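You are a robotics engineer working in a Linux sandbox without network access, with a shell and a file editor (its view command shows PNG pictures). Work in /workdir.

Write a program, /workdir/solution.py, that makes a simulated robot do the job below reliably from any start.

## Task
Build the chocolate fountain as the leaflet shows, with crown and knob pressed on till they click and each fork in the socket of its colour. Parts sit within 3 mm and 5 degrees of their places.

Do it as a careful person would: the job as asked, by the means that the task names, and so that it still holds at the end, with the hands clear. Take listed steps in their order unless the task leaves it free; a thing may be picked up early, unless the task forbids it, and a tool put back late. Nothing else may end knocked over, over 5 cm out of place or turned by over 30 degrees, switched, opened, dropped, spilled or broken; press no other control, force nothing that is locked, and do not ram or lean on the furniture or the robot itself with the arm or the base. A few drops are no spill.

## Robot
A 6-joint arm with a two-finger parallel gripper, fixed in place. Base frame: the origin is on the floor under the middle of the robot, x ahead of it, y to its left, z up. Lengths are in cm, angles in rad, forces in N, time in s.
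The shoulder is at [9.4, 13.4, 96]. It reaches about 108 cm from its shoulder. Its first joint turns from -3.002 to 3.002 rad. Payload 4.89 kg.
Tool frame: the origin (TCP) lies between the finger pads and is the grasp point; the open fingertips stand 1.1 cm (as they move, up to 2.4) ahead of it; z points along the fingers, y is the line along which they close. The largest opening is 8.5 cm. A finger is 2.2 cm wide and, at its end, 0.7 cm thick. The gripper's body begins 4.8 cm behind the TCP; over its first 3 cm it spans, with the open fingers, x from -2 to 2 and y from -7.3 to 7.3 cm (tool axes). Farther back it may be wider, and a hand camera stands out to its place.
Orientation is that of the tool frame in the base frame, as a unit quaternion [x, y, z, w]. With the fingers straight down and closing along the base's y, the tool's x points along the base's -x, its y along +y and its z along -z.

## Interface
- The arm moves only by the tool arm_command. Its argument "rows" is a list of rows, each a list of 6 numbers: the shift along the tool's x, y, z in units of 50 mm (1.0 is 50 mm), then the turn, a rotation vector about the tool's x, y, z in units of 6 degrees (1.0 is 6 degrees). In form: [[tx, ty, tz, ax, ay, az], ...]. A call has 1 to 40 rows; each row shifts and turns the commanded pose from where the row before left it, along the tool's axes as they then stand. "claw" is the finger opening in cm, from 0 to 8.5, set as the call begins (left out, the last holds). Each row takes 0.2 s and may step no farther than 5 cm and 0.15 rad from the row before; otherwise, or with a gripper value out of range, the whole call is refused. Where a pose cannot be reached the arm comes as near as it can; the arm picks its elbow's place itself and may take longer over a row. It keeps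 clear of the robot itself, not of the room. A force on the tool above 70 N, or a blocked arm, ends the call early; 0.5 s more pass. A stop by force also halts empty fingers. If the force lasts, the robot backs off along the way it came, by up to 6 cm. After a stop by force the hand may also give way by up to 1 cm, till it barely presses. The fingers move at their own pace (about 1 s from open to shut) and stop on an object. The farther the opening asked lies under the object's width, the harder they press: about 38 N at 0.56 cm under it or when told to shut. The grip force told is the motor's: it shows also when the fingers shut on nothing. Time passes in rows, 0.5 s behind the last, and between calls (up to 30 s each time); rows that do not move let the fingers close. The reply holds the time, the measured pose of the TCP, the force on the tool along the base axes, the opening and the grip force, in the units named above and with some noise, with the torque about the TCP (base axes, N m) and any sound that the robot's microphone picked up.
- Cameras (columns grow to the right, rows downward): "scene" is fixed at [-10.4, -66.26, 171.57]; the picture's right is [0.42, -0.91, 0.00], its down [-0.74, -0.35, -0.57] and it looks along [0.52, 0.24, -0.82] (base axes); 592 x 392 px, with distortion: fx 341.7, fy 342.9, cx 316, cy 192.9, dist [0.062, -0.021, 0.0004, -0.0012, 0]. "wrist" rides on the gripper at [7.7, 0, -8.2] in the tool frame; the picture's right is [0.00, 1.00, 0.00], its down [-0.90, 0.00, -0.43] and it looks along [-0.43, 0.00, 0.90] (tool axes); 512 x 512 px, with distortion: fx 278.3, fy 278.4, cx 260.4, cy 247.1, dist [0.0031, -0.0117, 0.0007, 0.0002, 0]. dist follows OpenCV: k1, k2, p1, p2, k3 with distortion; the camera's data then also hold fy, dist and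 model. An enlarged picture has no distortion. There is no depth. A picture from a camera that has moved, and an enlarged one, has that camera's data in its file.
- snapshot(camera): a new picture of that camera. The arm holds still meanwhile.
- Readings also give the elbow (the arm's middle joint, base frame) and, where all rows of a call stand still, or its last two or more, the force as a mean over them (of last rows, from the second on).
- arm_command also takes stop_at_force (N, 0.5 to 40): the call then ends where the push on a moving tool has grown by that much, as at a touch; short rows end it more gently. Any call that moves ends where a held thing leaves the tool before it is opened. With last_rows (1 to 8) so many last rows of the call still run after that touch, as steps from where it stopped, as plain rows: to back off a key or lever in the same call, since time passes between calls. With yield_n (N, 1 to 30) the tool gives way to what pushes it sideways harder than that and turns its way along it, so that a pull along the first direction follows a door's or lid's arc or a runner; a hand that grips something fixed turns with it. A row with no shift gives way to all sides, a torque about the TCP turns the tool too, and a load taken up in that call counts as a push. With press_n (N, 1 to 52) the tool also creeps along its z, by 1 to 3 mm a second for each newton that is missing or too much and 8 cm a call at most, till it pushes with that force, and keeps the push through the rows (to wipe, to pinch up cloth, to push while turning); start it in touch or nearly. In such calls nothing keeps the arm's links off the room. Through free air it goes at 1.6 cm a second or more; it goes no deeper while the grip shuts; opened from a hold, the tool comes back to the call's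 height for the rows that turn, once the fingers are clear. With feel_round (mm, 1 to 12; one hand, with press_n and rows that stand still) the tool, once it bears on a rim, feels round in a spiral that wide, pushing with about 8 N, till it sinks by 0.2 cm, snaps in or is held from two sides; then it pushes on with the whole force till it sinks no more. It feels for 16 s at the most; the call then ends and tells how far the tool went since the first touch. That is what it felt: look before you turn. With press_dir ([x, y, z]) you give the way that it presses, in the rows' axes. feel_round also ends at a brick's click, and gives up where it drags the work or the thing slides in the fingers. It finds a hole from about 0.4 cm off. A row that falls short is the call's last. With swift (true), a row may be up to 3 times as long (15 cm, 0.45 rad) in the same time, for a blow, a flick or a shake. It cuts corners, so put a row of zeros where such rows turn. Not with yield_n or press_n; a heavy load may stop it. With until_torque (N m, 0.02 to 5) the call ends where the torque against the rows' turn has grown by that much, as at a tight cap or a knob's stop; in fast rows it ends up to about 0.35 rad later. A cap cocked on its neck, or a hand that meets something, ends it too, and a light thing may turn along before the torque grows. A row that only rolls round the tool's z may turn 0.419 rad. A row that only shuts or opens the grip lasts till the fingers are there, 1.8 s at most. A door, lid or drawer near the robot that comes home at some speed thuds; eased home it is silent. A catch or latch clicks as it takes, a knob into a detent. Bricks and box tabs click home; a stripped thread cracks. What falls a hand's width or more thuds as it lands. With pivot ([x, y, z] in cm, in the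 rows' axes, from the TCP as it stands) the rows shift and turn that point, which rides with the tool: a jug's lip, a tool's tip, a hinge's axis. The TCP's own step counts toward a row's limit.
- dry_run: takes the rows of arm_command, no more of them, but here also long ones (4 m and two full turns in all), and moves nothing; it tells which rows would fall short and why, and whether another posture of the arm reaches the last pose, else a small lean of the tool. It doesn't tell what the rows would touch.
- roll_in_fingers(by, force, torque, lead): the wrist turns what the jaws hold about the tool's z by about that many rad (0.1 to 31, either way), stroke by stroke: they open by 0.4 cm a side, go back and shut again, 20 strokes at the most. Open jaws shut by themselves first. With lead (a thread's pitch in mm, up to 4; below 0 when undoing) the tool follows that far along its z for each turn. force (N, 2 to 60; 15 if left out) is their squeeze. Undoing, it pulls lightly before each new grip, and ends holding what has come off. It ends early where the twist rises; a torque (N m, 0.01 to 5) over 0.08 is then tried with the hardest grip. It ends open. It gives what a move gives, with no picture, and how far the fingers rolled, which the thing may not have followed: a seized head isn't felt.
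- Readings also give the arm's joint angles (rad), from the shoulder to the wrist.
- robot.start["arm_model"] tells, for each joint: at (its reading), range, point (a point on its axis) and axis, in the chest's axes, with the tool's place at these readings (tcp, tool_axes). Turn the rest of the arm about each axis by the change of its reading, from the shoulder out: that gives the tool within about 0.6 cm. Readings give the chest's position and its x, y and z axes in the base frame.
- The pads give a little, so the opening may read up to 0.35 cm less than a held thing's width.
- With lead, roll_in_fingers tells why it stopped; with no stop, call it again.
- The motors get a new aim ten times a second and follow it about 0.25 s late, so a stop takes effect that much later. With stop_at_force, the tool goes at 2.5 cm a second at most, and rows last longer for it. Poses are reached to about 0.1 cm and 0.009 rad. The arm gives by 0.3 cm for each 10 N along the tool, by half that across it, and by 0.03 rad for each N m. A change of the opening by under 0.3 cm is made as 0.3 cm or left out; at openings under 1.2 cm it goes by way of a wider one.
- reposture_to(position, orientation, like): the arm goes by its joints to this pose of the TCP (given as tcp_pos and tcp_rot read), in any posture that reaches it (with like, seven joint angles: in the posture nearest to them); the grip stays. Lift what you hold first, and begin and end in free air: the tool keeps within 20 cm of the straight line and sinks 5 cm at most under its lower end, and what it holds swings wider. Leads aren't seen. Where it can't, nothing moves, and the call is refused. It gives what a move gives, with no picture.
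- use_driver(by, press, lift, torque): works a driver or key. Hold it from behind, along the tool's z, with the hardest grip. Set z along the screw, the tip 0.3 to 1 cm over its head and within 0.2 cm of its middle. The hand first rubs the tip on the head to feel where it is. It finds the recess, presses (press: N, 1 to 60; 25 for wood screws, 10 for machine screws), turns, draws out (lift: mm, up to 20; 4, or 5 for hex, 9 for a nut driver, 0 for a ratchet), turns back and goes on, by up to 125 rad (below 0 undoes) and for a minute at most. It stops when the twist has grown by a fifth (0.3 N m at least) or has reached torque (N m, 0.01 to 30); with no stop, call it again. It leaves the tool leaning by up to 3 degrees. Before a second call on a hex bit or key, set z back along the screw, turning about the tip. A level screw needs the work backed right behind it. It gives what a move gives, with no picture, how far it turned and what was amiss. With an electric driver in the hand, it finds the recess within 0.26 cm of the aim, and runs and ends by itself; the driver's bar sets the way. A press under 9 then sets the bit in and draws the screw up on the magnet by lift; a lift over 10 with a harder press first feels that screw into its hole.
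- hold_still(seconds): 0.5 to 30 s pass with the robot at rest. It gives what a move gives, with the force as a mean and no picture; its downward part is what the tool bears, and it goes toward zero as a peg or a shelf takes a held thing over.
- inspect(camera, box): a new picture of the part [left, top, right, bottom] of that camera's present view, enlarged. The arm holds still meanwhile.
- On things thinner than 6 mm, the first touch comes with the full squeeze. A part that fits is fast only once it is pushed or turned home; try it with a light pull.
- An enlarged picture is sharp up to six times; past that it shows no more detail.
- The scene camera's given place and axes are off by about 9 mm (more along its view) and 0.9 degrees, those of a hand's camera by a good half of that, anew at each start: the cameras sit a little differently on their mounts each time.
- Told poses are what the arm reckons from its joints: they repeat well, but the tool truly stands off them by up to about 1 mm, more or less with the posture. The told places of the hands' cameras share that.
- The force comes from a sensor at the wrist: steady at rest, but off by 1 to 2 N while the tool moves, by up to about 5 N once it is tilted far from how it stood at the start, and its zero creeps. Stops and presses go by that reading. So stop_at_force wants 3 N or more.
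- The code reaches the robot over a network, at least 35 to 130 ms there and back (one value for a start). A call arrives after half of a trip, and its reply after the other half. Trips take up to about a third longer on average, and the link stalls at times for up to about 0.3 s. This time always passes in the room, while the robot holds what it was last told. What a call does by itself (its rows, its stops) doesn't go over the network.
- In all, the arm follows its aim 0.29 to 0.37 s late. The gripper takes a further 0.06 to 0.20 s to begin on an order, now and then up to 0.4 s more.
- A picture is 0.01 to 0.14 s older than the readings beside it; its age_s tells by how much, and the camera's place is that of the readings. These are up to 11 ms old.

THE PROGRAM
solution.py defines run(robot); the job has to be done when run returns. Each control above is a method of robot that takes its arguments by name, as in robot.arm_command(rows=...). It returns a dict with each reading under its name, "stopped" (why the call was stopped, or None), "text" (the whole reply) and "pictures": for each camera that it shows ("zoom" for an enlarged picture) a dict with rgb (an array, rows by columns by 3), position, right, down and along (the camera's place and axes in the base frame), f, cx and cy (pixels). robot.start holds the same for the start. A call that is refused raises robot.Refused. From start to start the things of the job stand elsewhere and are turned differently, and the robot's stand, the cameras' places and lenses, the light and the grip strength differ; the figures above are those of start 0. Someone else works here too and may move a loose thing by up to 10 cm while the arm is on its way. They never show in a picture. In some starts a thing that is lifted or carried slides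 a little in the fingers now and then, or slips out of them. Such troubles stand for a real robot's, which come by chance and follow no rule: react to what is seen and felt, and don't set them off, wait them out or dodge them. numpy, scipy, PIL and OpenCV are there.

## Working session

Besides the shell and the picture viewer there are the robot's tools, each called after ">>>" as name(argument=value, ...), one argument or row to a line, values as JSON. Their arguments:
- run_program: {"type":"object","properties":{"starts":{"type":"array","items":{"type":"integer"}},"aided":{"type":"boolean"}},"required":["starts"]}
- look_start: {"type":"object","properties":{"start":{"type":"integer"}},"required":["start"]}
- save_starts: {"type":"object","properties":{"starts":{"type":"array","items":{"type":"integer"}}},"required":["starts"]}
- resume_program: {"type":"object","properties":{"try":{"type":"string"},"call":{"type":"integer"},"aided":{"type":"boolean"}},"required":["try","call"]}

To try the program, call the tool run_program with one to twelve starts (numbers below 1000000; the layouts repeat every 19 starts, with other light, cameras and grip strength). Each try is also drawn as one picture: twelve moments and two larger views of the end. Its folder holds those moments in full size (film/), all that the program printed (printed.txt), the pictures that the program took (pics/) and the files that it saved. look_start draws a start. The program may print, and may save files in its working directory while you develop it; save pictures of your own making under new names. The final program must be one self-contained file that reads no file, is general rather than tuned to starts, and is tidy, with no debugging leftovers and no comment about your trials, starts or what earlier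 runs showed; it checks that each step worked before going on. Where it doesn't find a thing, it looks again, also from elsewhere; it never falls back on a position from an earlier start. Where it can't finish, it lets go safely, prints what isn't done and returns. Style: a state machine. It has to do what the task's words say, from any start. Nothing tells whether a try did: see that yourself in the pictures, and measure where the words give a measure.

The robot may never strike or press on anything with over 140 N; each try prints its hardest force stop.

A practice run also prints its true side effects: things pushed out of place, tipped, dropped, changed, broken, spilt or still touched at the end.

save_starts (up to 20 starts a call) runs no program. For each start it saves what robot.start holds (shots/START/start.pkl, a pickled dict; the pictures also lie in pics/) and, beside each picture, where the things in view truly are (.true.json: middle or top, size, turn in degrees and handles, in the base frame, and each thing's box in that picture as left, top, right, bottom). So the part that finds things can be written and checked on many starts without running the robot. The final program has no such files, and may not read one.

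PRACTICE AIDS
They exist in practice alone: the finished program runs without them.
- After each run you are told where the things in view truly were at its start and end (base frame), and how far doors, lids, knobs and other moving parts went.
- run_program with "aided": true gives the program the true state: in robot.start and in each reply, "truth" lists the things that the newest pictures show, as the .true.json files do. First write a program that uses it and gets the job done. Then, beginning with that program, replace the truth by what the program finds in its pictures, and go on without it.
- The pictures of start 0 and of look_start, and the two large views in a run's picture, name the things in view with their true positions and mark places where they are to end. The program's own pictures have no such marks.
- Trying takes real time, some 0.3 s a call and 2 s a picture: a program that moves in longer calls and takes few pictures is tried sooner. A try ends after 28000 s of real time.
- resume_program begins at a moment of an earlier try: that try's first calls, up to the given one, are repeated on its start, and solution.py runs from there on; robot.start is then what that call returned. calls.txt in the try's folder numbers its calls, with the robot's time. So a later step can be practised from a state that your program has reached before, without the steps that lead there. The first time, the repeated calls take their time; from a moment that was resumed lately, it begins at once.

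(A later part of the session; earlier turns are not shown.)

```bash
cd /workdir && cat src/e_search.py
```

```text
# ---------------------------------------------------------------- searching the table

WORKPLACE = (55.0, -45.0), 70.0
LEAFLET_SIZE, LEAFLET_LEAN = np.array([1.6, 43.0, 33.0]), 0.6


class TopView:
    """Pictures laid onto level planes and blended: a map of a square of the table. A screen's corners mark
    something that is left out of each picture."""

    CELL = 0.25
    MOST_LAYERS = 5  # that are kept in memory

    def __init__(self, pictures, middle, reach, screen=None):
        self.pictures, self.layers = pictures, {}
        self.masks = [picture.free if screen is None else picture.without(picture.free, screen) for picture in pictures]
        steps = np.arange(-reach, reach, self.CELL)
        self.spots = np.dstack(np.meshgrid(middle[0] + steps, middle[1] + steps, [TABLE])).astype(np.float32)

    def layer(self, height):
        """The edge field and the tones on the plane that high over the table."""
        if height not in self.layers:
            if len(self.layers) == self.MOST_LAYERS:
                del self.layers[next(iter(self.layers))]
            points, edges, tone, total = self.spots + np.float32(UP * height), 0, 0, 1e-3
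            for picture, mask in zip(self.pictures, self.masks):
                pixels = picture.project(points)
                steep = np.maximum(unit(np.float32(picture.eye) - points)[..., 2], 0)
                weight = (sample(mask, pixels) * steep ** 4)[..., None]
                edges += weight * edge_field(sample(picture.shades, pixels), 0.25)
                tone += weight * picture.tones(pixels)
                total += weight
            self.layers[height] = edges / total, tone / total
        return self.layers[height]

    def gather(self, points, weights, maps):
        """For each spot, the mean of weights times maps(layer) at the points, counted from that spot."""
        half = int(np.abs(points[:, :2]).max() / self.CELL) + 2
        heights, total = np.round((points[:, 2] - TABLE) * 2) / 2, 0
        for height in np.unique(heights):
            kernel = np.zeros((2 * half + 1, 2 * half + 1, weights.shape[1]), np.float32)
            column, row = (np.round(points[heights == height, :2] / self.CELL).astype(int) + half).T
            np.add.at(kernel, (row, column), weights[heights == height] / len(points))
            for k, values in enumerate(maps(*self.layer(height))):
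                total += cv2.filter2D(values, -1, kernel[..., k], borderType=cv2.BORDER_CONSTANT)
        return total

    def edge_match(self, points, directions):
        return self.gather(points, -doubled(directions), lambda edges, _: cv2.split(edges))

    def colour_match(self, points, colour):
        return self.gather(points, np.ones((len(points), 1)), lambda _, tone: [likeness(tone, colour)])

    def match(self, shapes, at, coloured, colour):
        """For each spot, how well shapes that rest like this fit there in outline and colour."""
        points, directions = outline(shapes, at, at[:3, 3] + [0.1, 0, 500])
        points = apply(at, points)
        if lies(at):
            points[:, 2] = coloured[:, 2].mean()
        return self.edge_match(points, directions @ at[:3, :3].T) * (0.25 + self.colour_match(coloured, colour))

    def read(self, scores, points):
        return sample(scores, (points - self.spots[0, 0]) / self.CELL)

    def peaks(self, scores, count):
        """The best spots, as shifts from the origin, and their scores."""
        found = np.flatnonzero(scores == cv2.dilate(scores, np.ones((11, 11))))
        found = found[np.argsort(-scores.ravel()[found])[:count]]
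        return [(self.spots.reshape(-1, 3)[k] * [1, 1, 0], float(scores.ravel()[k])) for k in found]


def spot_base(picture):
    """The best fit of the base in one picture: first its round housing, then the turn that suits its sockets."""
    view = TopView([picture], *WORKPLACE)
    scores = view.match(HOUSING, upright(UP * TABLE), circle(6.4, TABLE + 4.2, 24), WHITE)
    hub = view.peaks(scores, 1)[0][0] + UP * TABLE
    ring = circle(0.93, TABLE + 6, 24)
    scores = view.edge_match(ring, unit(np.cross(UP, ring)))
    scores += sum(view.colour_match(ring * [0.8, 0.8, 1], colour) for colour in COLOURS.values())
    guesses = [upright(hub, yaw) for yaw in span(math.pi, 0.03)]
    sockets = np.array([apply(guess, [(*spot, 0) for spot in SOCKETS]) for guess in guesses])
    best = view.read(cv2.dilate(scores, np.ones((3, 3))), sockets).sum(1).argmax()
    return sight_base(picture, guesses[best], 0.8)


def sight_base(picture, guess, reach):
    """Fits the base in one picture, letting it be off in all the ways that a wrong camera mount would show."""
    middle = apply(guess, BASE_MIDDLE)
    ranges = {0: span(reach, 0.2), 1: span(reach, 0.2), 2: span(2.1, 0.7), 5: span(0.06, 0.03)}
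    frame = pose(middle, towards(picture.eye - middle))
    return locate([picture], BASE, guess, frame, ranges, [1, 1, 1, 0.02, 0.02, 0.03])


def calibrate(camera, sightings, guess):
    """Corrects the camera's mount so that the sightings (picture, match) of the base agree; returns its pose."""
    marks, told = np.vstack([circle(7, 4, 6), [(*spot, 6) for spot in SOCKETS]]), camera.mount

    def poses(values):
        return guess @ upright((*values[:2], 0), values[2]), told @ nudges(values[3:])[0]

    def misfit(values):
        base, mount = poses(values)
        errors = [values[3:] / [1, 1, 1.5, 0.02, 0.02, 0.02]]
        for picture, match in sightings:
            seen = apply(match.at, marks)
            error = picture.project(apply(base, marks), picture.tool @ mount) - picture.project(seen)
            errors.append(error.ravel() / max(1.0, 0.1 * picture.scale(seen).mean()))
        return np.concatenate(errors)

    base, camera.mount = poses(least_squares(misfit, np.zeros(9), loss="soft_l1").x)
    return base


def match_sockets(pictures, base):
    """Each fork's socket, by colour."""
    fits = [[colour_share(pictures, apply(base, circle(0.7, 5.0, 12) + [*spot, 0]), part.colour) for spot in SOCKETS]
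            for part in FORKS]
    return {FORKS[row]: SOCKETS[column] for row, column in zip(*linear_sum_assignment(fits, maximize=True))}


def find_table(view, base):
    """The pose of the table's top, x pointing away from the robot, and half its depth and length."""
    redness = cv2.blur(view.layer(0.0)[1][..., 0], (5, 5))
    wood = np.median(view.read(redness, apply(base, circle(14, 0, 60) + BASE_MIDDLE)[None]))
    mask = cv2.morphologyEx(np.uint8(redness > wood - 0.07), cv2.MORPH_OPEN, np.ones((25, 25)))
    pieces = cv2.findContours(mask, cv2.RETR_EXTERNAL, cv2.CHAIN_APPROX_SIMPLE)[0]
    areas = [cv2.contourArea(piece) for piece in pieces]
    border = np.vstack([piece for piece, area in zip(pieces, areas) if area > 0.2 * max(areas)])
    corners = cv2.boxPoints(cv2.minAreaRect(border)) * view.CELL + view.spots[0, 0, :2]
    middle = np.array([*corners.mean(0), TABLE])
    depth, length = sorted([corners[1] - corners[0], corners[2] - corners[1]], key=np.linalg.norm)
    depth *= np.sign(depth @ (middle - SHOULDER)[:2])
    return upright(middle, bearing(depth)), np.linalg.norm([depth, length], axis=1) / 2


def find_leaflet(view, heading):
    """The pose of the leaflet's middle, from its lower edge: white paper with wood before it and beside it."""
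    across, beside, candidates = span(20, 1.0), [-24, -23, -22, 22, 23, 24], []
    for yaw in heading + span(0.3, 0.03):
        at = upright(UP * TABLE, yaw)
        edge, paper, before, flanks = (apply(at, [(x, y, 0) for x in depths for y in sides]) for depths, sides in
                                       (([0], across), ([0.75, 2], across), ([-1, -2], across), ([0.5, 1.5], beside)))
        scores = view.edge_match(edge, np.tile(at[:3, 1], (len(edge), 1))) + view.colour_match(paper, WHITE)
        scores -= view.colour_match(before, WHITE) + view.colour_match(flanks, WHITE) / 2
        candidates += [(score, shifted(at, spot)) for spot, score in view.peaks(scores, 1)]
    lower_edge = max(candidates, key=lambda candidate: candidate[0])[1]
    return lower_edge @ pose((0.4, 0, 0), turn([0, LEAFLET_LEAN, 0])) @ pose(UP * 16.1)


def lying(part, slant_angle, clearance=0.0):
    """Poses all round of a part that lies that high over the table."""
    return [part.set_down(UP * (TABLE + clearance), turn(UP * yaw) @ turn([0, slant_angle, 0])) for yaw in HEADINGS]


def ways_laid_out(part):
    """Poses over the origin of a part that waits to be fitted. Forks lie on a rest and the auger is in a stand."""
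    return lying(part, LYING, 1.35) if part in FORKS else [upright(UP * (TABLE + 0.6 * (part is AUGER)))]


def ways_fallen(part, height):
    """Groups of poses over the origin in which a part may end up on a surface of that height."""
    ends = [0.0] * part.may_stand + [math.pi] * part.may_overturn
    on_a_side = [lying(part, side, height + 0.6) for side in part.sides]
    return on_a_side + [lying(part, end, height + 0.6)[:1] for end in ends]


def fit_resting(pictures, part, guess, reach, others, free=False):
    """Fits a part that rests about like the guess. Only if it is free may its height and slant change."""
    frame = upright(part.middle(guess), bearing(guess[:3, 2]))
    shifts = span(reach, 0.2 if free else 0.1)
    ranges, slack = {0: shifts, 1: shifts}, np.array([0.5, 0.5, 0, 0, 0, 0])
    if lies(guess):
        ranges[5], slack[5] = span(0.16, 0.08) if free and part.may_overturn else span(0.08, 0.04), 0.1
    if part is AUGER:
        spin = 3 if lies(guess) else 5
        ranges[spin], slack[spin] = HEADINGS[::9 if free else 3] - math.pi, 1.0
    if free:
        ranges[2], ranges[4], slack[2], slack[4] = span(0.9, 0.3), span(0.2, 0.1), 0.5, 0.1
        if not lies(guess) and part is not AUGER:
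            ranges[3], slack[3] = span(0.2, 0.1), 0.1
    match = locate(pictures, part.shapes, guess, frame, ranges, slack, others, tries=2)
    # In a single picture a glossy part may mirror the table, but forks differ in nothing but their colour.
    if len(pictures) > 1 or part in FORKS:
        match.support *= colour_share(pictures, part.coloured(match.at), part.colour) > 0.2
    return match


def fit_fallen(pictures, part, guess, others):
    """Fits a part freely, and again from the result for as long as that gains. A fit that is largely hidden
    counts for less."""
    best = Match(guess, 0.0, 0)
    for _ in range(1 if part.may_overturn else 4):
        match = fit_resting(pictures, part, best.at, 0.8, others, free=True)
        whole = sum(len(picture.outline(part.shapes, match.at, ())[0]) for picture in pictures)
        match.support *= min(1.0, match.points / max(0.75 * whole, 1))
        if match.support < best.support + 0.02:
            break
        best = match
    return best


def fit_any_way(pictures, part, found, others):
    """Fits a part where it was found: as it was laid out, or else in any way that it may have come to rest."""
    middle, rotations = part.middle(found), [found[:3, :3], found[:3, :3] @ turn([math.pi, 0, 0])]
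    if part.may_overturn:
        rotations += [at[:3, :3] for group in ways_fallen(part, 0) for at in group[::2]]
    match = best_of(fit_fallen(pictures, part, part.centred(middle, rotation), others) for rotation in rotations)
    if part is AUGER:
        guesses, slack = [match.at @ alike for alike in FLIGHT.look_alikes()], [0.1, 0.1, 0.1, 0.02, 0.02, 0.4]
        match = best_of(refine(pictures, part.shapes, guess, guess, slack, others) for guess in guesses)
    if part not in FORKS:
        standing = fit_resting(pictures, part, shifted(ways_laid_out(part)[0], middle * [1, 1, 0]), 0.8, others)
        match = standing if standing.support > match.support - 0.04 else match
    return match


def fit_seated(pictures, part, seat, others):
    ranges = {0: span(0.16, 0.08), 1: span(0.16, 0.08), 5: span(math.pi * (part is AUGER), 0.2)}
    slack = [0.1, 0.1, 0.2, 0.04, 0.04, part is AUGER]
    return locate(pictures, part.shapes, seat, seat, ranges, slack, others, tries=2)


def fit_stuck(pictures, part, seat, others):
    """Fits a part that has caught, perhaps askew, somewhere on its way down to the seat."""
    guesses = [shifted(seat, UP * height) for height in np.arange(1.0, part.entry + 1, 2.0)]
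    return best_of(fit_resting(pictures, part, guess, 0.4, others, free=True) for guess in guesses)


def search(view, part, rests, allowed, others, fallen):
    """The best fit of a part, among the spots that look most like one of these rests from above."""
    shapes = part.shapes
    if part is AUGER:  # where it lies, its flight is only a blur in the top view
        shapes = shapes[:1] if fallen else [*shapes, AUGER_STAND]
    candidates = [(score, shifted(at, spot)) for at in rests
                  for spot, score in view.peaks(view.match(shapes, at, part.coloured(at), part.colour) * allowed, 3)]
    shortlist = []
    for score, guess in sorted(candidates, key=lambda candidate: -candidate[0]):
        if sum(distance(part.middle(guess), part.middle(other)) < 6 for _, other in shortlist) < 3:
            shortlist.append((score, guess))
    best, best_merit = Match(None, 0.0, 0), 0.0
    for score, guess in shortlist[:8 if fallen else 3]:
        middle = part.middle(guess)
        pictures = sorted((picture for picture in view.pictures if picture.shows(middle)),
                          key=lambda picture: distance(picture.eye, middle))[:3]
        if pictures and score > best_merit:
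            if fallen:
                match = fit_fallen(pictures, part, guess, others)
                match.support *= 1.0 if len(pictures) > 1 else 0.65  # so free a fit is easily fooled by one picture
            else:
                match = fit_resting(pictures, part, guess, 0.4, others)
            if score * match.support > best_merit:
                best, best_merit = match, score * match.support
    return best


def face_window(picture, column):
    """Turns the column's frame so that its x points through one of the three dark windows in its foot."""
    def brightness(heights):
        rings = np.array([apply(column, circle(COLUMN.radius, z, 360)) for z in heights])
        return picture.tones(picture.project(rings))[..., 2].mean(0)

    facing = circle(1, 0, 360) @ unit(apply(inverse(column), picture.eye) * [1, 1, 0])
    weight = np.maximum(facing - 0.2, 0).reshape(3, -1)
    darker = (brightness([1.3, 1.5]) - brightness([0.4, 0.6, 0.8])).reshape(3, -1)
    darker = uniform_filter1d((darker * weight).sum(0) / weight.sum(0), 37, mode="wrap")
    return spun(column, math.radians(darker.argmax()))


def fit_held(picture, part, expected):
    """Fits a part in the fingers. The more a fit has it slid or swivelled between the pads, the better it must be."""
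    tool = picture.tool
    across = unit(np.cross(tool[:3, 1], expected[:3, 2]))
    frame = pose(apply(tool, UP * (tip_reach(part.width) - 0.8)),
                 np.column_stack([across, np.cross(expected[:3, 2], across), expected[:3, 2]]))
    firm = {0: span(0.24, 0.08), 1: span(0.08, 0.08), 2: span(0.24, 0.08)}
    eased = {0: span(0.4, 0.1), 2: span(0.6, 0.12), 4: span(0.1, 0.025)}
    slid = {0: span(0.9 if part in FORKS else 0.3, 0.1), 2: np.arange(-0.3 * part.height, 0.4, 0.12),
            4: span(0.4, 0.025)}
    slack = np.array([0.15, 0.1, 0.2, 0.015, 0.03, 0.1 if part is AUGER else 0.01])
    if part.grip_radius:
        firm = {0: span(0.15, 0.15), 2: span(0.3, 0.15), 3: span(0.2, 0.02), 4: span(0.1, 0.025)}
        slid.update({0: span(0.3, 0.3), 3: span(0.3, 0.025), 4: span(0.3, 0.03)})
        slack[2:5] = 0.3, 0.1, 0.1
    fits = [locate([picture], part.shapes, guess, frame, ranges, slack, tries=3) for guess, ranges in
            ((expected, firm), (expected, eased), (expected, slid), (expected @ part.slide, slid))]
    merits = [(fit.support - doubt - 0.3 * slant(inverse(expected) @ fit.at)) * (fit.points > 0.7 * fits[0].points)
              for fit, doubt in zip(fits, (0.0, 0.09, 0.14, 0.17))]
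    return fits[np.argmax(merits)]
```

```bash
cd /workdir && cat src/d_vision.py src/b_things.py
```

```text
# ---------------------------------------------------------------- pictures

def nudges(steps):
    """Poses for rows of three shifts and a rotation vector."""
    steps = np.atleast_2d(steps)
    matrices = np.tile(np.eye(4), (len(steps), 1, 1))
    matrices[:, :3, :3], matrices[:, :3, 3] = turn(steps[:, 3:]), steps[:, :3]
    return matrices


def sample(image, pixels):
    pixels = pixels.astype(np.float32)
    return cv2.remap(image, pixels[..., 0], pixels[..., 1], cv2.INTER_LINEAR)


def doubled(vectors):
    """Vectors at twice their angle, so that opposite ones become alike."""
    x, y = vectors[..., 0], vectors[..., 1]
    return np.stack([x * x - y * y, 2 * x * y], -1)


def edge_field(shades, faint=0.12):
    """The doubled direction of the gradient: of length 1 on a clear edge and near 0 elsewhere."""
    dx, dy = (cv2.Sobel(shades, cv2.CV_32F, *order) / 8 for order in ((1, 0), (0, 1)))
    xx, yy, xy = (cv2.transform(product, np.ones((1, 3))) for product in (dx * dx, dy * dy, dx * dy))
    return np.dstack([xx - yy, 2 * xy]) / (xx + yy + faint ** 2)[..., None]


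def likeness(tone, colour):
    """From 0 to 1: how well a tone agrees with a colour in any light."""
    shade, bright, spread = np.float32(colour)
    offset, way = (tone - shade) / spread, (bright - shade) / spread
    offset -= np.clip(offset @ way / (way @ way), 0, 1)[..., None] * way
    return np.exp(-0.5 * np.einsum("...k,...k", offset, offset))


def hand_blocks(opening):
    """What the hand's camera sees of the hand, in the tool frame."""
    tip, half = tip_reach(opening), opening / 2
    pad = [(1.15, half + out, tip - back) for out in (0.1, 0.8) for back in (0, 3.9)] + [(0.8, half + 1.5, tip - 0.9)]
    links = [(1.4, half + 0.3, tip - 3.2), (1.4, half + 2.6, tip - 2.9), (2.0, half / 3 + 5.6, -5.6),
             (2.0, half / 3 + 4.5, -8.5), (2.0, 1.2, -7.0)]
    palm = [(2.2, 0, -4.9), (2.2, 3.5, -4.9), (3.8, 0, -7.5), (3.8, 3.8, -7.5)]
    return [Block(np.vstack([np.array(corners) * [x, side, 1] for x in (-1, 1)]))
            for corners in (pad, links, palm) for side in (-1, 1)]


class Camera:
    """The hand's camera. Its mount starts as the robot tells it and is corrected by calibration. Its colour
    cast is read off the grey hand."""

    HAND_GREY = (0.05, -0.09)

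    def __init__(self, robot, arm):
        self.robot, self.arm = robot, arm
        self.lens = robot.start["pictures"]["wrist"]
        axes = np.column_stack([self.lens[axis] for axis in ("right", "down", "along")])
        self.mount, self.cast = inverse(arm.tool) @ pose(self.lens["position"], axes), np.zeros(3, np.float32)
        first = Picture(self, self.lens, arm.tool, arm.width)
        hand = np.argwhere(first.free[::4, ::4] == 0)[None, :, ::-1] * 4
        self.cast[:2] = np.median(first.tones(hand)[0, :, :2], 0) - self.HAND_GREY

    def wide(self):
        data = self.robot.snapshot(camera="wrist")["pictures"]["wrist"]
        return Picture(self, data, self.arm.tool, self.arm.width)

    def close(self, points, margin):
        """An enlarged picture of the points and that much round them."""
        seen = apply(inverse(self.arm.tool @ self.mount), points)
        scale = self.lens["f"] / np.maximum(seen[:, 2:], 3)
        pixels = seen[:, :2] * scale + [self.lens["cx"], self.lens["cy"]]
        last = min(self.lens["rgb"].shape[:2]) - 1
        low, high = np.clip([(pixels - margin * scale).min(0), (pixels + margin * scale).max(0)], 0, last)
        size = max(last / 5, (high - low).max())
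        low = np.clip((low + high - size) / 2, 0, last - size)
        data = self.robot.inspect(camera="wrist", box=[int(end) for end in (*low, *(low + size))])["pictures"]["zoom"]
        return Picture(self, data, self.arm.tool, self.arm.width)


class Picture:
    def __init__(self, camera, data, tool, opening):
        self.camera, self.tool, self.hand = camera, tool, hand_blocks(opening)
        self.lens = np.array([[data["f"], 0, data["cx"]], [0, data.get("fy", data["f"]), data["cy"]], [0, 0, 1]])
        self.rgb = cv2.undistort(np.ascontiguousarray(data["rgb"]), self.lens, np.array(data.get("dist", [0.0] * 5)))
        self.shades = cv2.GaussianBlur(np.sqrt(self.rgb.astype(np.float32) + 4), (0, 0), 0.9)
        self.edges = edge_field(self.shades)

    @property
    def frame(self):
        return self.tool @ self.camera.mount

    @property
    def eye(self):
        return self.frame[:3, 3]

    def project(self, points, frame=None):
        matrix = (self.lens @ inverse(self.frame if frame is None else frame)[:3]).astype(points.dtype)
        seen = apply(matrix, points)
        return seen[..., :2] / np.maximum(seen[..., 2:], 0.5)

    def scale(self, points):
        """Pixels to the cm at these points."""
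        return self.lens[0, 0] / np.maximum((points - self.eye) @ self.frame[:3, 2], 3)

    def tones(self, pixels):
        """Red and blue against green, and the brightness, all as logarithms."""
        red, green, blue = np.moveaxis(np.log(sample(self.rgb, pixels) + np.float32(8)), -1, 0)
        return np.stack([red - green, blue - green, (red + green + blue) / 3], -1) - self.camera.cast

    def without(self, mask, corners):
        pixels = self.project(corners).round().astype(np.int32)
        return cv2.fillConvexPoly(mask.copy(), cv2.convexHull(pixels), 0)

    @cached_property
    def free(self):
        """1 where neither the hand nor the picture's border is in the way."""
        mask = np.pad(np.ones(np.subtract(self.rgb.shape[:2], 2), np.uint8), 1)
        for block in self.hand:
            mask = self.without(mask, apply(self.tool, block.corners))
        return cv2.erode(mask, np.ones((9, 9)))

    def shows(self, point):
        return bool(sample(self.free, self.project(point)[None, None])[0, 0])

    def outline(self, shapes, at, others):
        """The edge points that should show, in the shapes' frame, and the edges' normals in the picture."""
        points, directions = outline(shapes, at, self.eye, [(self.hand, self.tool), *others])
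        pixels = self.project(apply(at, points))
        along = self.project(apply(at, points + 0.01 * directions)) - pixels
        shown = ((pixels > 4) & (pixels < np.array(self.rgb.shape[1::-1]) - 5)).all(1)
        return points[shown], unit(along[shown, ::-1] * [1, -1])

    def nearest_edges(self, pixels, normals, reach):
        """How far along each normal the best edge lies, and how clear it is (0 to 1)."""
        offsets = np.arange(-math.ceil(reach) - 1.5, math.ceil(reach) + 1.6, 0.5)
        probes = pixels[:, None] + offsets[:, None] * normals[:, None]
        shades = sample(self.shades, probes)
        slope = np.linalg.norm(shades[:, 2:] - shades[:, :-2], axis=2)
        clear = (sample(self.edges, probes[:, 2:-2]) * doubled(normals)[:, None]).sum(2)
        left, middle, right = slope[:, :-2], slope[:, 1:-1], slope[:, 2:]
        peaks = (middle > left) & (middle >= right) & (np.abs(offsets[2:-2]) <= reach)
        merit = peaks * np.maximum(clear, 0) * middle ** 0.3 * np.exp(-(offsets[2:-2] / reach) ** 2)
        best = np.arange(len(pixels)), merit.argmax(1)
        fine = 0.25 * (left - right)[best] / np.minimum((left - 2 * middle + right)[best], -1e-6)
        return offsets[2:-2][best[1]] + np.clip(fine, -0.25, 0.25), np.maximum(clear * peaks, 0)[best]


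def colour_share(pictures, points, colour):
    """How well the pictures show that colour at the points."""
    shares = []
    for picture in pictures:
        pixels = picture.project(points)[None]
        shares += likeness(picture.tones(pixels), colour)[sample(picture.free, pixels) > 0].tolist()
    return np.mean(shares) if shares else 0.0


@dataclass
class Match:
    at: np.ndarray
    support: float  # the share of its outline that lies on edges of the pictures
    points: int     # how much outline there was to see


def best_of(matches):
    return max(matches, key=lambda match: match.support)


def refine(pictures, shapes, guess, frame, slack, others=()):
    """Draws the shapes' outline onto the pictures' edges. slack is how far the guess may be off: three
    shifts and three turns in the axes of frame."""
    loose, change = np.flatnonzero(slack), np.zeros(6)
    prior = np.array(slack, float)[loose] ** -2
    for reach in (0.25, 0.15, 0.1, 0.07, None):
        at, *trials = frame @ nudges([change, *(change + 1e-4 * np.eye(6)[loose])]) @ inverse(frame) @ guess
        rows = []
        for picture in pictures:
            points, normals = picture.outline(shapes, at, others)
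            if len(points) < 8:
                continue
            pixels, scale = picture.project(apply(at, points)), picture.scale(apply(at, points)).mean()
            offsets, clear = picture.nearest_edges(pixels, normals, max(1.5, (reach or 0.06) * scale))
            slopes = [((picture.project(apply(trial, points)) - pixels) * normals).sum(1) / 1e-4 for trial in trials]
            rows.append(np.column_stack([clear, np.column_stack([offsets, *slopes]) / max(0.5, 0.03 * scale)]))
        if not rows:
            return Match(guess, 0.0, 0)
        table = np.vstack(rows)
        clear, offsets, slopes = table[:, 0], table[:, 1], table[:, 2:]
        if reach is None:
            return Match(at, float((clear > 0.5).sum() / max(len(clear), 40)), len(clear))
        step = np.zeros(len(loose))
        for softness in (16, 6, 2, 1):
            weights = 0.1 * clear ** 2 / (1 + (offsets - slopes @ step) ** 2 / softness)
            step = np.linalg.solve(slopes.T * weights @ slopes + np.diag(prior),
                                   slopes.T * weights @ offsets - prior * change[loose])
        change[loose] += step


def locate(pictures, shapes, guess, frame, ranges, slack, others=(), tries=4):
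    """Tries the shapes at a grid of poses round the guess and refines the best few. ranges maps an axis
    (0 to 2 shifts, 3 to 5 turns, in the axes of frame) to the values to try."""
    grid = np.meshgrid(*ranges.values(), indexing="ij")
    steps = np.zeros((grid[0].size, 6))
    steps[:, list(ranges)] = np.stack(grid, -1).reshape(len(steps), -1)
    trials = frame @ nudges(steps) @ inverse(frame) @ guess
    scores = np.zeros(len(trials))
    for picture in pictures:
        points, normals = picture.outline(shapes, guess, others)
        if len(points) < 8:
            continue
        points, normals = (values[::1 + len(points) // 300] for values in (points, normals))
        blur = max(0.6, 0.06 * picture.scale(apply(guess, points)).mean())
        edges = cv2.GaussianBlur(picture.edges, (0, 0), blur)
        for first in range(0, len(trials), 300):
            some = trials[first:first + 300]
            pixels = picture.project(points @ some[:, :3, :3].transpose(0, 2, 1) + some[:, None, :3, 3])
            scores[first:first + 300] += (sample(edges, pixels) * doubled(normals)).sum((1, 2))
    peaks = np.flatnonzero(scores == maximum_filter(scores.reshape(grid[0].shape), 3).ravel())
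    matches = [refine(pictures, shapes, trials[k], frame, slack, others)
               for k in peaks[np.argsort(-scores[peaks])[:tries]]]
    most = max(match.points for match in matches)
    return max(matches, key=lambda match: match.support * math.sqrt(match.points / max(most, 1)))


# ---------------------------------------------------------------- the fountain

# A colour is its tone in the shade, its tone in bright light and their spread (see Picture.tones).
STEEL = (0.06, -0.12, 4.5), (0.06, -0.12, 5.1), (0.09, 0.10, 0.8)
WHITE = (0.03, -0.10, 5.2), (0.03, -0.10, 5.5), (0.07, 0.10, 0.38)
SHADED_WHITE = (0.06, -0.12, 4.9), (0.0, -0.04, 5.4), (0.08, 0.10, 0.55)
BLACK = (0.05, -0.06, 3.5), (0.05, -0.06, 4.0), (0.10, 0.12, 0.58)
GOLD = (0.31, -0.98, 4.0), (0.24, -0.80, 4.6), (0.14, 0.25, 0.8)
COLOURS = {"blue": ((-0.60, 0.60, 4.1), (-0.19, 0.33, 5.0), (0.18, 0.20, 0.8)),
           "green": ((-0.75, -0.72, 4.0), (-0.28, -0.32, 4.9), (0.18, 0.17, 0.8)),
           "yellow": ((0.26, -1.65, 4.4), (0.03, -0.72, 5.3), (0.11, 0.24, 0.55)),
           "red": ((1.45, -0.20, 3.8), (0.72, -0.05, 4.9), (0.21, 0.17, 0.7))}

# The base's frame lies on the table under the hub, with x towards the knob's pin.
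SOCKETS = [(6.4, 8.8), (10.0, 5.2), (10.0, -5.2), (6.4, -8.8)]
PIN = (10.6, 0.0)
PLATE_TOP, HOUSING_TOP = 2.0, 4.5
HOUSING = [Turned((0, 2.05), (6.95, 2.05), (6.95, 3.95), (6.8, 4.25), (6.5, 4.4), (5.8, 4.4), (5.8, 4.45), (0, 4.45)),
           Turned((0, 4.47), (1.26, 4.47), (1.26, 6.77), (1.06, 7.0), (0.57, 7.0), (0.42, 6.8), (0.42, 5.2), (0, 5.2))]
BASE = HOUSING + [Turned((0.45, 2), (0.93, 2), (0.93, 6.0), (0.61, 6.0), (0.45, 5.85), spot=spot) for spot in SOCKETS]
BASE_MIDDLE = (2.7, 0.0, 4.0)
FORK_REST_SIZE = np.array([9.0, 16.0, 1.9])
AUGER_STAND = Turned((0.5, 0), (2.8, 0), (2.8, 1.8), (0.5, 1.8))


def base_drums(base):
    drums = [(BASE_MIDDLE[:2], 11.0, PLATE_TOP), ((0, 0), 7.0, HOUSING_TOP), ((0, 0), 1.25, 7.0), (PIN, 0.3, 3.0)]
    drums += [(spot, radius, top) for spot in SOCKETS for radius, top in ((2.7, PLATE_TOP), (0.95, 6.0))]
    return [(*apply(base, [*spot, 0])[:2], radius, TABLE + top) for spot, radius, top in drums]


@dataclass(eq=False)
class Part:
    """Heights are those in the part's own frame, except seat."""
    name: str
    shapes: list
    colour: tuple
    core: np.ndarray          # points inside it that show its colour when it stands
    bulk: list                # (radius, bottom, top)
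    width: float              # between the fingers
    grip: float               # the height at which it is taken
    seat: float               # the height of its foot over the table in the finished fountain
    entry: float              # how far over its seat it begins to slide on
    grip_radius: float = 0.0  # for a part that is taken by its wall
    let_go: float = 0.0       # how far over its seat the hand has to let it slide on by itself
    press_width: float = 0.0  # for a part that clicks: the opening at which the fingertips bear on its top
    symmetry: int = 0         # for a part that is not round: how often it repeats in a full turn
    sides: tuple = ()         # the slants at which it can lie on its side
    holds: tuple = ()         # the heights at which it can be taken when it lies, best first

    @property
    def height(self):
        return self.bulk[-1][2]

    @property
    def radius(self):
        return max(radius for radius, _, _ in self.bulk)

    @property
    def may_stand(self):
        return self.bulk[0][0] > 1

    @property
    def may_overturn(self):
        return self.height < 3

    @property
    def slide(self):
        """The pose that it takes, in its own frame, by sliding as far as a tall part may in the fingers."""
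        return pose(-UP * (2.5 if self.height > 5 else 0.0))

    @cached_property
    def balls(self):
        balls = []
        for radius, bottom, top in self.bulk:
            size = min(radius, (top - bottom) / 2)
            for z in np.linspace(bottom + size, top - size, math.ceil((top - bottom) / size) - 1):
                ring = circle(radius - size, z, 10) if radius > 1.3 * size else [UP * z]
                balls += [(*centre, size) for centre in ring]
        return np.array(balls)

    def width_at(self, height):
        return next(2 * radius for radius, _, top in self.bulk if height < top)

    def middle(self, at):
        return apply(at, UP * self.height / 2)

    def centred(self, middle, rotation):
        return pose(middle, rotation) @ pose(-UP * self.height / 2)

    def set_down(self, spot, rotation):
        """Its pose with its middle over the spot and its lowest point at the spot's height."""
        at = self.centred(spot, rotation)
        return shifted(at, UP * (spot[2] - self.hull(at)[:, 2].min()))

    def coloured(self, at):
        """Points that show its colour. The flanks of a lying part mirror the table, so these keep to its axis."""
        return apply(at, np.outer(np.linspace(0.36, 0.96, 12) * self.height, UP) if lies(at) else self.core)

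    def hull(self, at):
        return apply(at, np.vstack([circle(radius, z, 12) for radius, *ends in self.bulk for z in ends]))

    def drums(self, at):
        if slant(at) < 0.1:
            return [(*at[:2, 3], radius, at[2, 3] + top) for radius, _, top in self.bulk]
        return [(x, y, radius, z + radius) for x, y, z, radius in carry_balls(at[None], self.balls)[0]]


def tier(size, rim, bore, seat, let_go=0.0):
    collar = bore + 0.41
    shape = Turned((bore, 1.26), (rim - 0.5, 0), (rim, 0), (rim, 0.27), (collar, 1.5), (collar, 2.5), (bore, 2.5))
    return Part(f"{size} tier", [shape], STEEL, circle(rim - 0.8, 0.5, 16), [(rim, 0, 1.5), (collar, 1.5, 2.5)],
                width=2 * collar, grip=1.65, seat=seat, entry=17.75 - seat, let_go=let_go)


def fork(colour):
    handle = Turned((0, 3.55), (0.65, 3.55), (0.65, 10.2), (0.58, 10.43), (0.42, 10.57), (0.2, 10.6), (0, 10.6))
    tines = Turned((0, 0), (0.36, 0), (0.36, 2.1), (0.13, 2.2), (0.13, 3.55), (0, 3.55), rings=False)
    return Part(f"{colour} fork", [handle, tines], COLOURS[colour], np.outer(np.arange(3.9, 10.4, 0.4), UP),
                [(0.4, 0, 3.5), (0.65, 3.5, 10.6)],
                width=1.3, grip=7.05, seat=2.4, entry=3.6, sides=(LYING,), holds=(7.05, 8.4, 5.7, 9.5))


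KNOB = Part("knob",
            [Turned((0, 1.1), (0.39, 1.1), (0.39, 0.08), (0.47, 0), (1.19, 0), (1.19, 1.58), (1.13, 1.72), (1.0, 1.78),
                    (0, 1.8))],
            BLACK, circle(0.7, 1.0, 10), [(1.2, 0, 1.8)],
            width=2.4, grip=0.5, seat=2.0, entry=1.0, press_width=0.6, sides=(LYING,), holds=(0.9,))
BASIN = Part("basin",
             [Turned((1.32, 0), (6.1, 0), (7.95, 1.65), (8.0, 3.37), (7.65, 3.37), (7.6, 1.68), (6.0, 0.28),
                     (1.32, 0.28))],
             STEEL, circle(4.0, 0.2, 16), [(8.0, 0, 3.4)], width=0.4, grip=1.85, seat=4.5, entry=2.5, grip_radius=7.82)
FLIGHT = Screw(radius=1.11, bottom=2.3, top=12.5, pitch=1.645, thickness=0.25, phase=12.05)
AUGER = Part("auger",
             [Turned((0, 0), (0.37, 0), (0.37, 1.8), (0.9, 1.8), (0.9, 2.05), (0.44, 2.05), (0.44, 12.65), (0.3, 12.8),
                     (0, 12.8)), FLIGHT],
             SHADED_WHITE, np.outer([3.9, 7.4, 10.4, 12.4], UP), [(0.4, 0, 1.8), (1.1, 1.8, 12.8)],
             width=2.2, grip=7.5, seat=5.2, entry=1.8, symmetry=1, sides=(LYING, LYING + 0.3), holds=(7.5, 10.0, 5.0))
COLUMN = Part("column",
              [Turned((1.32, 0), (2.38, 0), (2.38, 4.55), (2.13, 4.8), (2.13, 7.8), (1.88, 8.03), (1.88, 10.89),
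                      (1.62, 11.1), (1.62, 14.15), (1.32, 14.15))],
              STEEL, circle(1.47, 14.0, 10), [(2.38, 0, 4.7), (2.13, 4.7, 7.9), (1.88, 7.9, 11.0), (1.62, 11.0, 14.2)],
              width=3.75, grip=8.5, seat=4.8, entry=13.2, symmetry=3,
              sides=(LYING + 0.08,), holds=(9.5, 6.3, 12.6, 2.3))
CROWN = Part("crown",
             [Turned((1.7, 0), (2.05, 0), (2.05, 0.7), (2.6, 1.3), (2.6, 2.2), (2.3, 2.2), (2.19, 1.43), (1.34, 1.1),
                     (1.34, 0.75), (1.7, 0.75))],
             GOLD, circle(2.1, 1.2, 12), [(2.6, 0, 2.2)],
             width=5.2, grip=1.0, seat=18.2, entry=0.8, press_width=4.1, sides=(LYING, LYING - 0.4), holds=(1.1,))
TIERS = [tier("large", 5.86, 2.19, 8.55, let_go=2.25), tier("medium", 4.77, 1.94, 11.75),
         tier("small", 3.73, 1.69, 14.75)]
FORKS = [fork(colour) for colour in COLOURS]
LEAFLET_ORDER = [KNOB, BASIN, AUGER, COLUMN, *TIERS, CROWN, *FORKS]
# A small part's outline can be mistaken for a piece of a large one's, so the large ones are searched first.
SEARCH_ORDER = [BASIN, *TIERS, AUGER, COLUMN, CROWN, *FORKS, KNOB]
```

```bash
cd /workdir && cat work/rig.py work/ed.py src/dbg.py; ls runs | tail -30
```

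```text
"""offline access to runs of the state machine"""
import pickle,glob,os,json,cv2,numpy as np,types,sys,math
from scipy.spatial.transform import Rotation
S=types.ModuleType('S'); sys.modules['S']=S
exec(compile(''.join(open(f'/workdir/src/{n}.py').read() for n in 'a_head b_shapes b_things c_arm d_vision e_search f_plan g_job'.split()),'S','exec'),S.__dict__)
def pic(f):
    d=json.load(open(f[:-4]+'.json')); d['rgb']=cv2.imread(f)[...,::-1].copy(); return d
def tool(r): return S.pose(r['tcp_pos'],Rotation.from_quat(r['tcp_rot']).as_matrix())
class Run:
    def __init__(s,run):
        run=s.dir=run if '/' in run else 'runs/'+run
        s.L=pickle.load(open(f'{run}/log.pkl','rb')); s.states=pickle.load(open(f'{run}/states.pkl','rb'))
        fs=sorted((f for f in glob.glob(f'{run}/pics/*.png') if not os.path.basename(f).startswith('000')),key=lambda f:int(os.path.basename(f).split('_')[0]))
        s.shots=[];last=None;truth={}
        for l in s.L:
            if 'tcp_pos' in l: last=l
            truth={**truth,**{t['name']:t for t in l.get('truth',[])}}
            if l['call'] in('snapshot','inspect'): s.shots.append(dict(tag=l['tag'],n=l['n'],reading=last,truth=truth,args=l['args']))
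        assert len(s.shots)==len(fs),(len(s.shots),len(fs))
        for o,f in zip(s.shots,fs): o['file']=f
        d=pic(f'{run}/pics/000_wrist.png')
        s.camera=S.Camera(types.SimpleNamespace(start={'pictures':{'wrist':d}}),types.SimpleNamespace(tool=s.states[0]['aim'],width=8.5))
        s.camera.mount=s.states[-1]['mount']
    def told(s): s.camera.mount=s.states[0]['mount']
    def picture(s,o):
        if isinstance(o,int): o=next(x for x in s.shots if x['n']==o)
        return S.Picture(s.camera,pic(o['file']),tool(o['reading']),o['reading']['width'])
    def tagged(s,tag): return [o for o in s.shots if o['tag'].startswith(tag)]
    def state(s,n): return [x for x in s.states if x['n']<=n][-1]
    def scene(s,n):
        st=s.state(n); sc=S.Scene(); P={p.name:p for p in S.LEAFLET_ORDER}
        sc.base,sc.table,sc.half_table,sc.leaflet,sc.auger_stand=st['base'],st['table'],st['half'],st['leaflet'],st['stand']
        sc.fork_rest=st.get('rest')
        sc.sockets={P[k]:v for k,v in st['sockets'].items()}; sc.loose={P[k]:v for k,v in st['loose'].items()}
        sc.fitted={P[k]:S.inverse(sc.base)@sc.seat(P[k]) for k in st['fitted']}
        return sc
PART={p.name:p for p in S.LEAFLET_ORDER}
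def draw(p,shapes,at,others=(),im=None,col=(255,0,255)):
    im=p.rgb.copy() if im is None else im
    pts,_=p.outline(shapes,at,others)
    for u,v in p.project(S.apply(at,pts)): cv2.circle(im,(int(round(u)),int(round(v))),1,col,-1)
    return im
def save(ims,out='/tmp/t.png',cols=4,size=400):
    o=[]
    for im in ims:
        h,w=im.shape[:2]; k=size/max(h,w); c=np.zeros((size,size,3),np.uint8); r=cv2.resize(im,(int(w*k),int(h*k)),interpolation=cv2.INTER_AREA); c[:r.shape[0],:r.shape[1]]=r if r.ndim==3 else r[...,None]; o.append(c)
    cols=min(cols,len(o))
    while len(o)%cols: o.append(o[0]*0)
    cv2.imwrite(out,np.vstack([np.hstack(o[i:i+cols]) for i in range(0,len(o),cols)])[...,::-1])
def untone(t):
    g=t[...,2]-(t[...,0]+t[...,1])/3
    return np.clip(np.exp(np.dstack([g+t[...,0],g,g+t[...,1]]))-8,0,255).astype(np.uint8)
def sub(path,old,new):
    s=open(path).read(); assert s.count(old)==1,(path,s.count(old),old[:60]); open(path,'w').write(s.replace(old,new))
def between(path,a,b,new):
    s=open(path).read(); assert s.count(a)==1,(a,s.count(a)); i=s.index(a); j=s.index(b,i+len(a)) if b else len(s); open(path,'w').write(s[:i]+new+s[j:])
A,B,T,C,D,E,F,G=[f'/workdir/src/{n}.py' for n in 'a_head b_shapes b_things c_arm d_vision e_search f_plan g_job'.split()]

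# ---------------------------------------------------------------- development only
import pickle as _pickle, time as _time, traceback as _tb, builtins as _b
class _Spy:
    def __init__(s,robot):
        s._r=robot; s.start=robot.start; s.Refused=robot.Refused; s.log=[]; s.n=0; s.truth={t['name']:t for t in robot.start.get('truth',[])}; s.t=0; s.tag=''
    def __getattr__(s,name):
        def call(**k):
            s.n+=1; rep=getattr(s._r,name)(**k)
            s.truth.update({t['name']:t for t in rep.get('truth',[])}); s.t=rep.get('t',s.t)
            s.log.append(dict(n=s.n,call=name,tag=s.tag,args={a:b for a,b in k.items() if a!='rows'},rows=len(k.get('rows',[])),**{a:b for a,b in rep.items() if a not in('pictures',)}))
            if rep.get('stopped') and name!='dry_run': note('    stop',rep['stopped'][:60],np.array(rep['tcp_pos']),np.array(rep['wrist_force']),rep['width'],rep.get('heard',''))
            elif rep.get('heard'): note('    heard',rep['heard'])
            if 'would fall short' in rep: note('    dry',rep['would fall short'][:120])
            return rep
        return call
_file=open('log.txt','w',buffering=1); _states=[]
def note(*a):
    _b.print(f'[{_spy.n} {_spy.t:.0f}s]',*[np.round(x,2).tolist() if isinstance(x,np.ndarray) else round(float(x),2) if isinstance(x,float) else x for x in a],file=_file)
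def print(*a):
    note('!!',*a); _b.print(f'[{_spy.n}]',*a)
def _true(part):
    return next((t for n,t in _spy.truth.items() if n.replace('fountain ','').replace('dipping ','').replace('speed ','')==part.name),None)
def _err(part,at):
    t=_true(part)
    return '' if t is None or at is None else f"err {np.round(part.middle(at)-t['centre'],2).tolist()} tilt {t['tilt']}"
def _wrap_state(name):
    f=getattr(Job,name)
    def g(s):
        _spy.tag=name+' '+(s.part.name if s.part else ''); note(_spy.tag.upper(),'cpu',round(_time.process_time()))
        _states.append(dict(n=_spy.n,state=name,part=s.part and s.part.name,mount=s.camera.mount,base=s.scene.base,held=s.held,loose={p.name:a for p,a in s.scene.loose.items()},fitted=[p.name for p in s.scene.fitted],table=s.scene.table,half=s.scene.half_table,leaflet=s.scene.leaflet,stand=s.scene.auger_stand,rest=s.scene.fork_rest,aim=s.arm.aim,sockets={p.name:a for p,a in s.scene.sockets.items()}))
        return f(s)
    setattr(Job,name,g)
for _s in State:
    if _s is not State.DONE: _wrap_state(_s.name.lower())
def _wrap(owner,name,say):
    f=owner[name] if isinstance(owner,dict) else getattr(owner,name)
    def g(*a,**k):
        r=f(*a,**k); say(r,*a,**k); return r
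    owner.__setitem__(name,g) if isinstance(owner,dict) else setattr(owner,name,g)
def _m(label,part,m): note('  ',label,part.name,m.support,m.points,*((part.middle(m.at),round(math.degrees(slant(m.at)),1)) if m.at is not None else ()),_err(part,m.at))
_wrap(globals(),'fit_held',lambda r,p,part,e,*a,**k:(_m('held',part,r),note('     moved',part.middle(r.at)-part.middle(e))))
_wrap(globals(),'fit_resting',lambda r,ps,part,*a,**k:_m('look',part,r) if _spy.tag.split()[0] in('approach','grasp') else None)
_wrap(globals(),'search',lambda r,v,part,*a,**k:_m('search'+' fallen'*k['fallen'],part,r))
_wrap(Job,'fit_seated',lambda r,s,ps,part:(_m('seated',part,r),note('     off',part.middle(r.at)-part.middle(s.scene.seat(part)))))
_wrap(globals(),'fit_any_way',lambda r,ps,part,*a:_m('examined',part,r))
_wrap(globals(),'fit_stuck',lambda r,ps,part,*a:_m('stuck',part,r))
_wrap(Job,'make_plan',lambda r,s:note('   plan',s.plan.fits,s.plan.cost,'tilt',round(math.degrees(math.pi-slant(s.grasp_pose()))),'roll',solve_arm([s.grasp_pose(),s.plan.end@inverse(s.plan.held)])[1][:,5],'spin',round(math.degrees(turn_between(s.scene.base,s.plan.end)[2]))))
_wrap(Job,'lower',lambda r,s,goal:note('   lowered',r,s.arm.tool[:3,3]-goal[:3,3],s.arm.width))
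_wrap(Scene,'survey_furniture',lambda r,s,p:note('   table',s.table[:2,3],s.half_table,s.leaflet[:3,3],'base',s.base[:2,3],math.degrees(bearing(s.base[:3,0]))))
_wrap(globals(),'sight_base',lambda r,*a:note('   base',r.support,r.points))
_wrap(Job,'set_down',lambda r,s:note('   let go at slant',math.degrees(slant(s.plan.end))))
DROP=[]
#DROP#
_rng=np.random.default_rng(); _travel=Arm.travel; _carry=Job.carry
def _dropping_carry(s):
    todo=[d for d in DROP if d[0]==s.part.name]
    if not todo: return _carry(s)
    DROP.remove(todo[0]); _,height,tilt=todo[0]; arm=s.arm
    s.lift_clear(height)
    mid=s.part.middle(arm.aim@s.held)
    az=azimuth(mid)
    for t,ax in [(tilt*k,ax) for k in (1,-1,.5,0) for ax in (arm.aim[:3,1],level(az+1.57),level(az+.8),level(az+2.4),level(az))]:
        goal=pose(mid)@pose(rotation=turn(ax*t))@pose(-mid)@arm.aim
        path=straight(arm.aim,goal,3)
        if solve_arm(path)[0].min()>0 and s.room().arm_gaps(path,hand_balls(arm.width)).min()>0.5 and arm.reaches(path): break
    arm.travel(path); arm.set_fingers(min(8.5,arm.width+2)); arm.wait(0.5); arm.rise(8); arm.set_fingers(0); arm.rise(-3)
    note('   test drop',height,t)
    raise Trouble('TEST DROP')
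Job.carry=_dropping_carry
_run=run
def run(robot):
    global _spy
    _spy=_Spy(robot)
    try: _run(_spy)
    except BaseException:
        _tb.print_exc(file=_file); raise
    finally:
        _pickle.dump(_spy.log,open('log.pkl','wb')); _pickle.dump(_states,open('states.pkl','wb')); note('cpu',_time.process_time(),'MB',__import__('resource').getrusage(0).ru_maxrss//1024)
030_start141
030_start142
030_start143
030_start144
030_start145
031_start127
031_start135
031_start136
031_start138
031_start139
031_start140
031_start143
031_start144
032_start127
032_start135
032_start136
032_start143
032_start145
033_start146
033_start147
033_start148
033_start149
033_start150
033_start151
033_start152
033_start153
033_start154
033_start155
033_start156
033_start157
```

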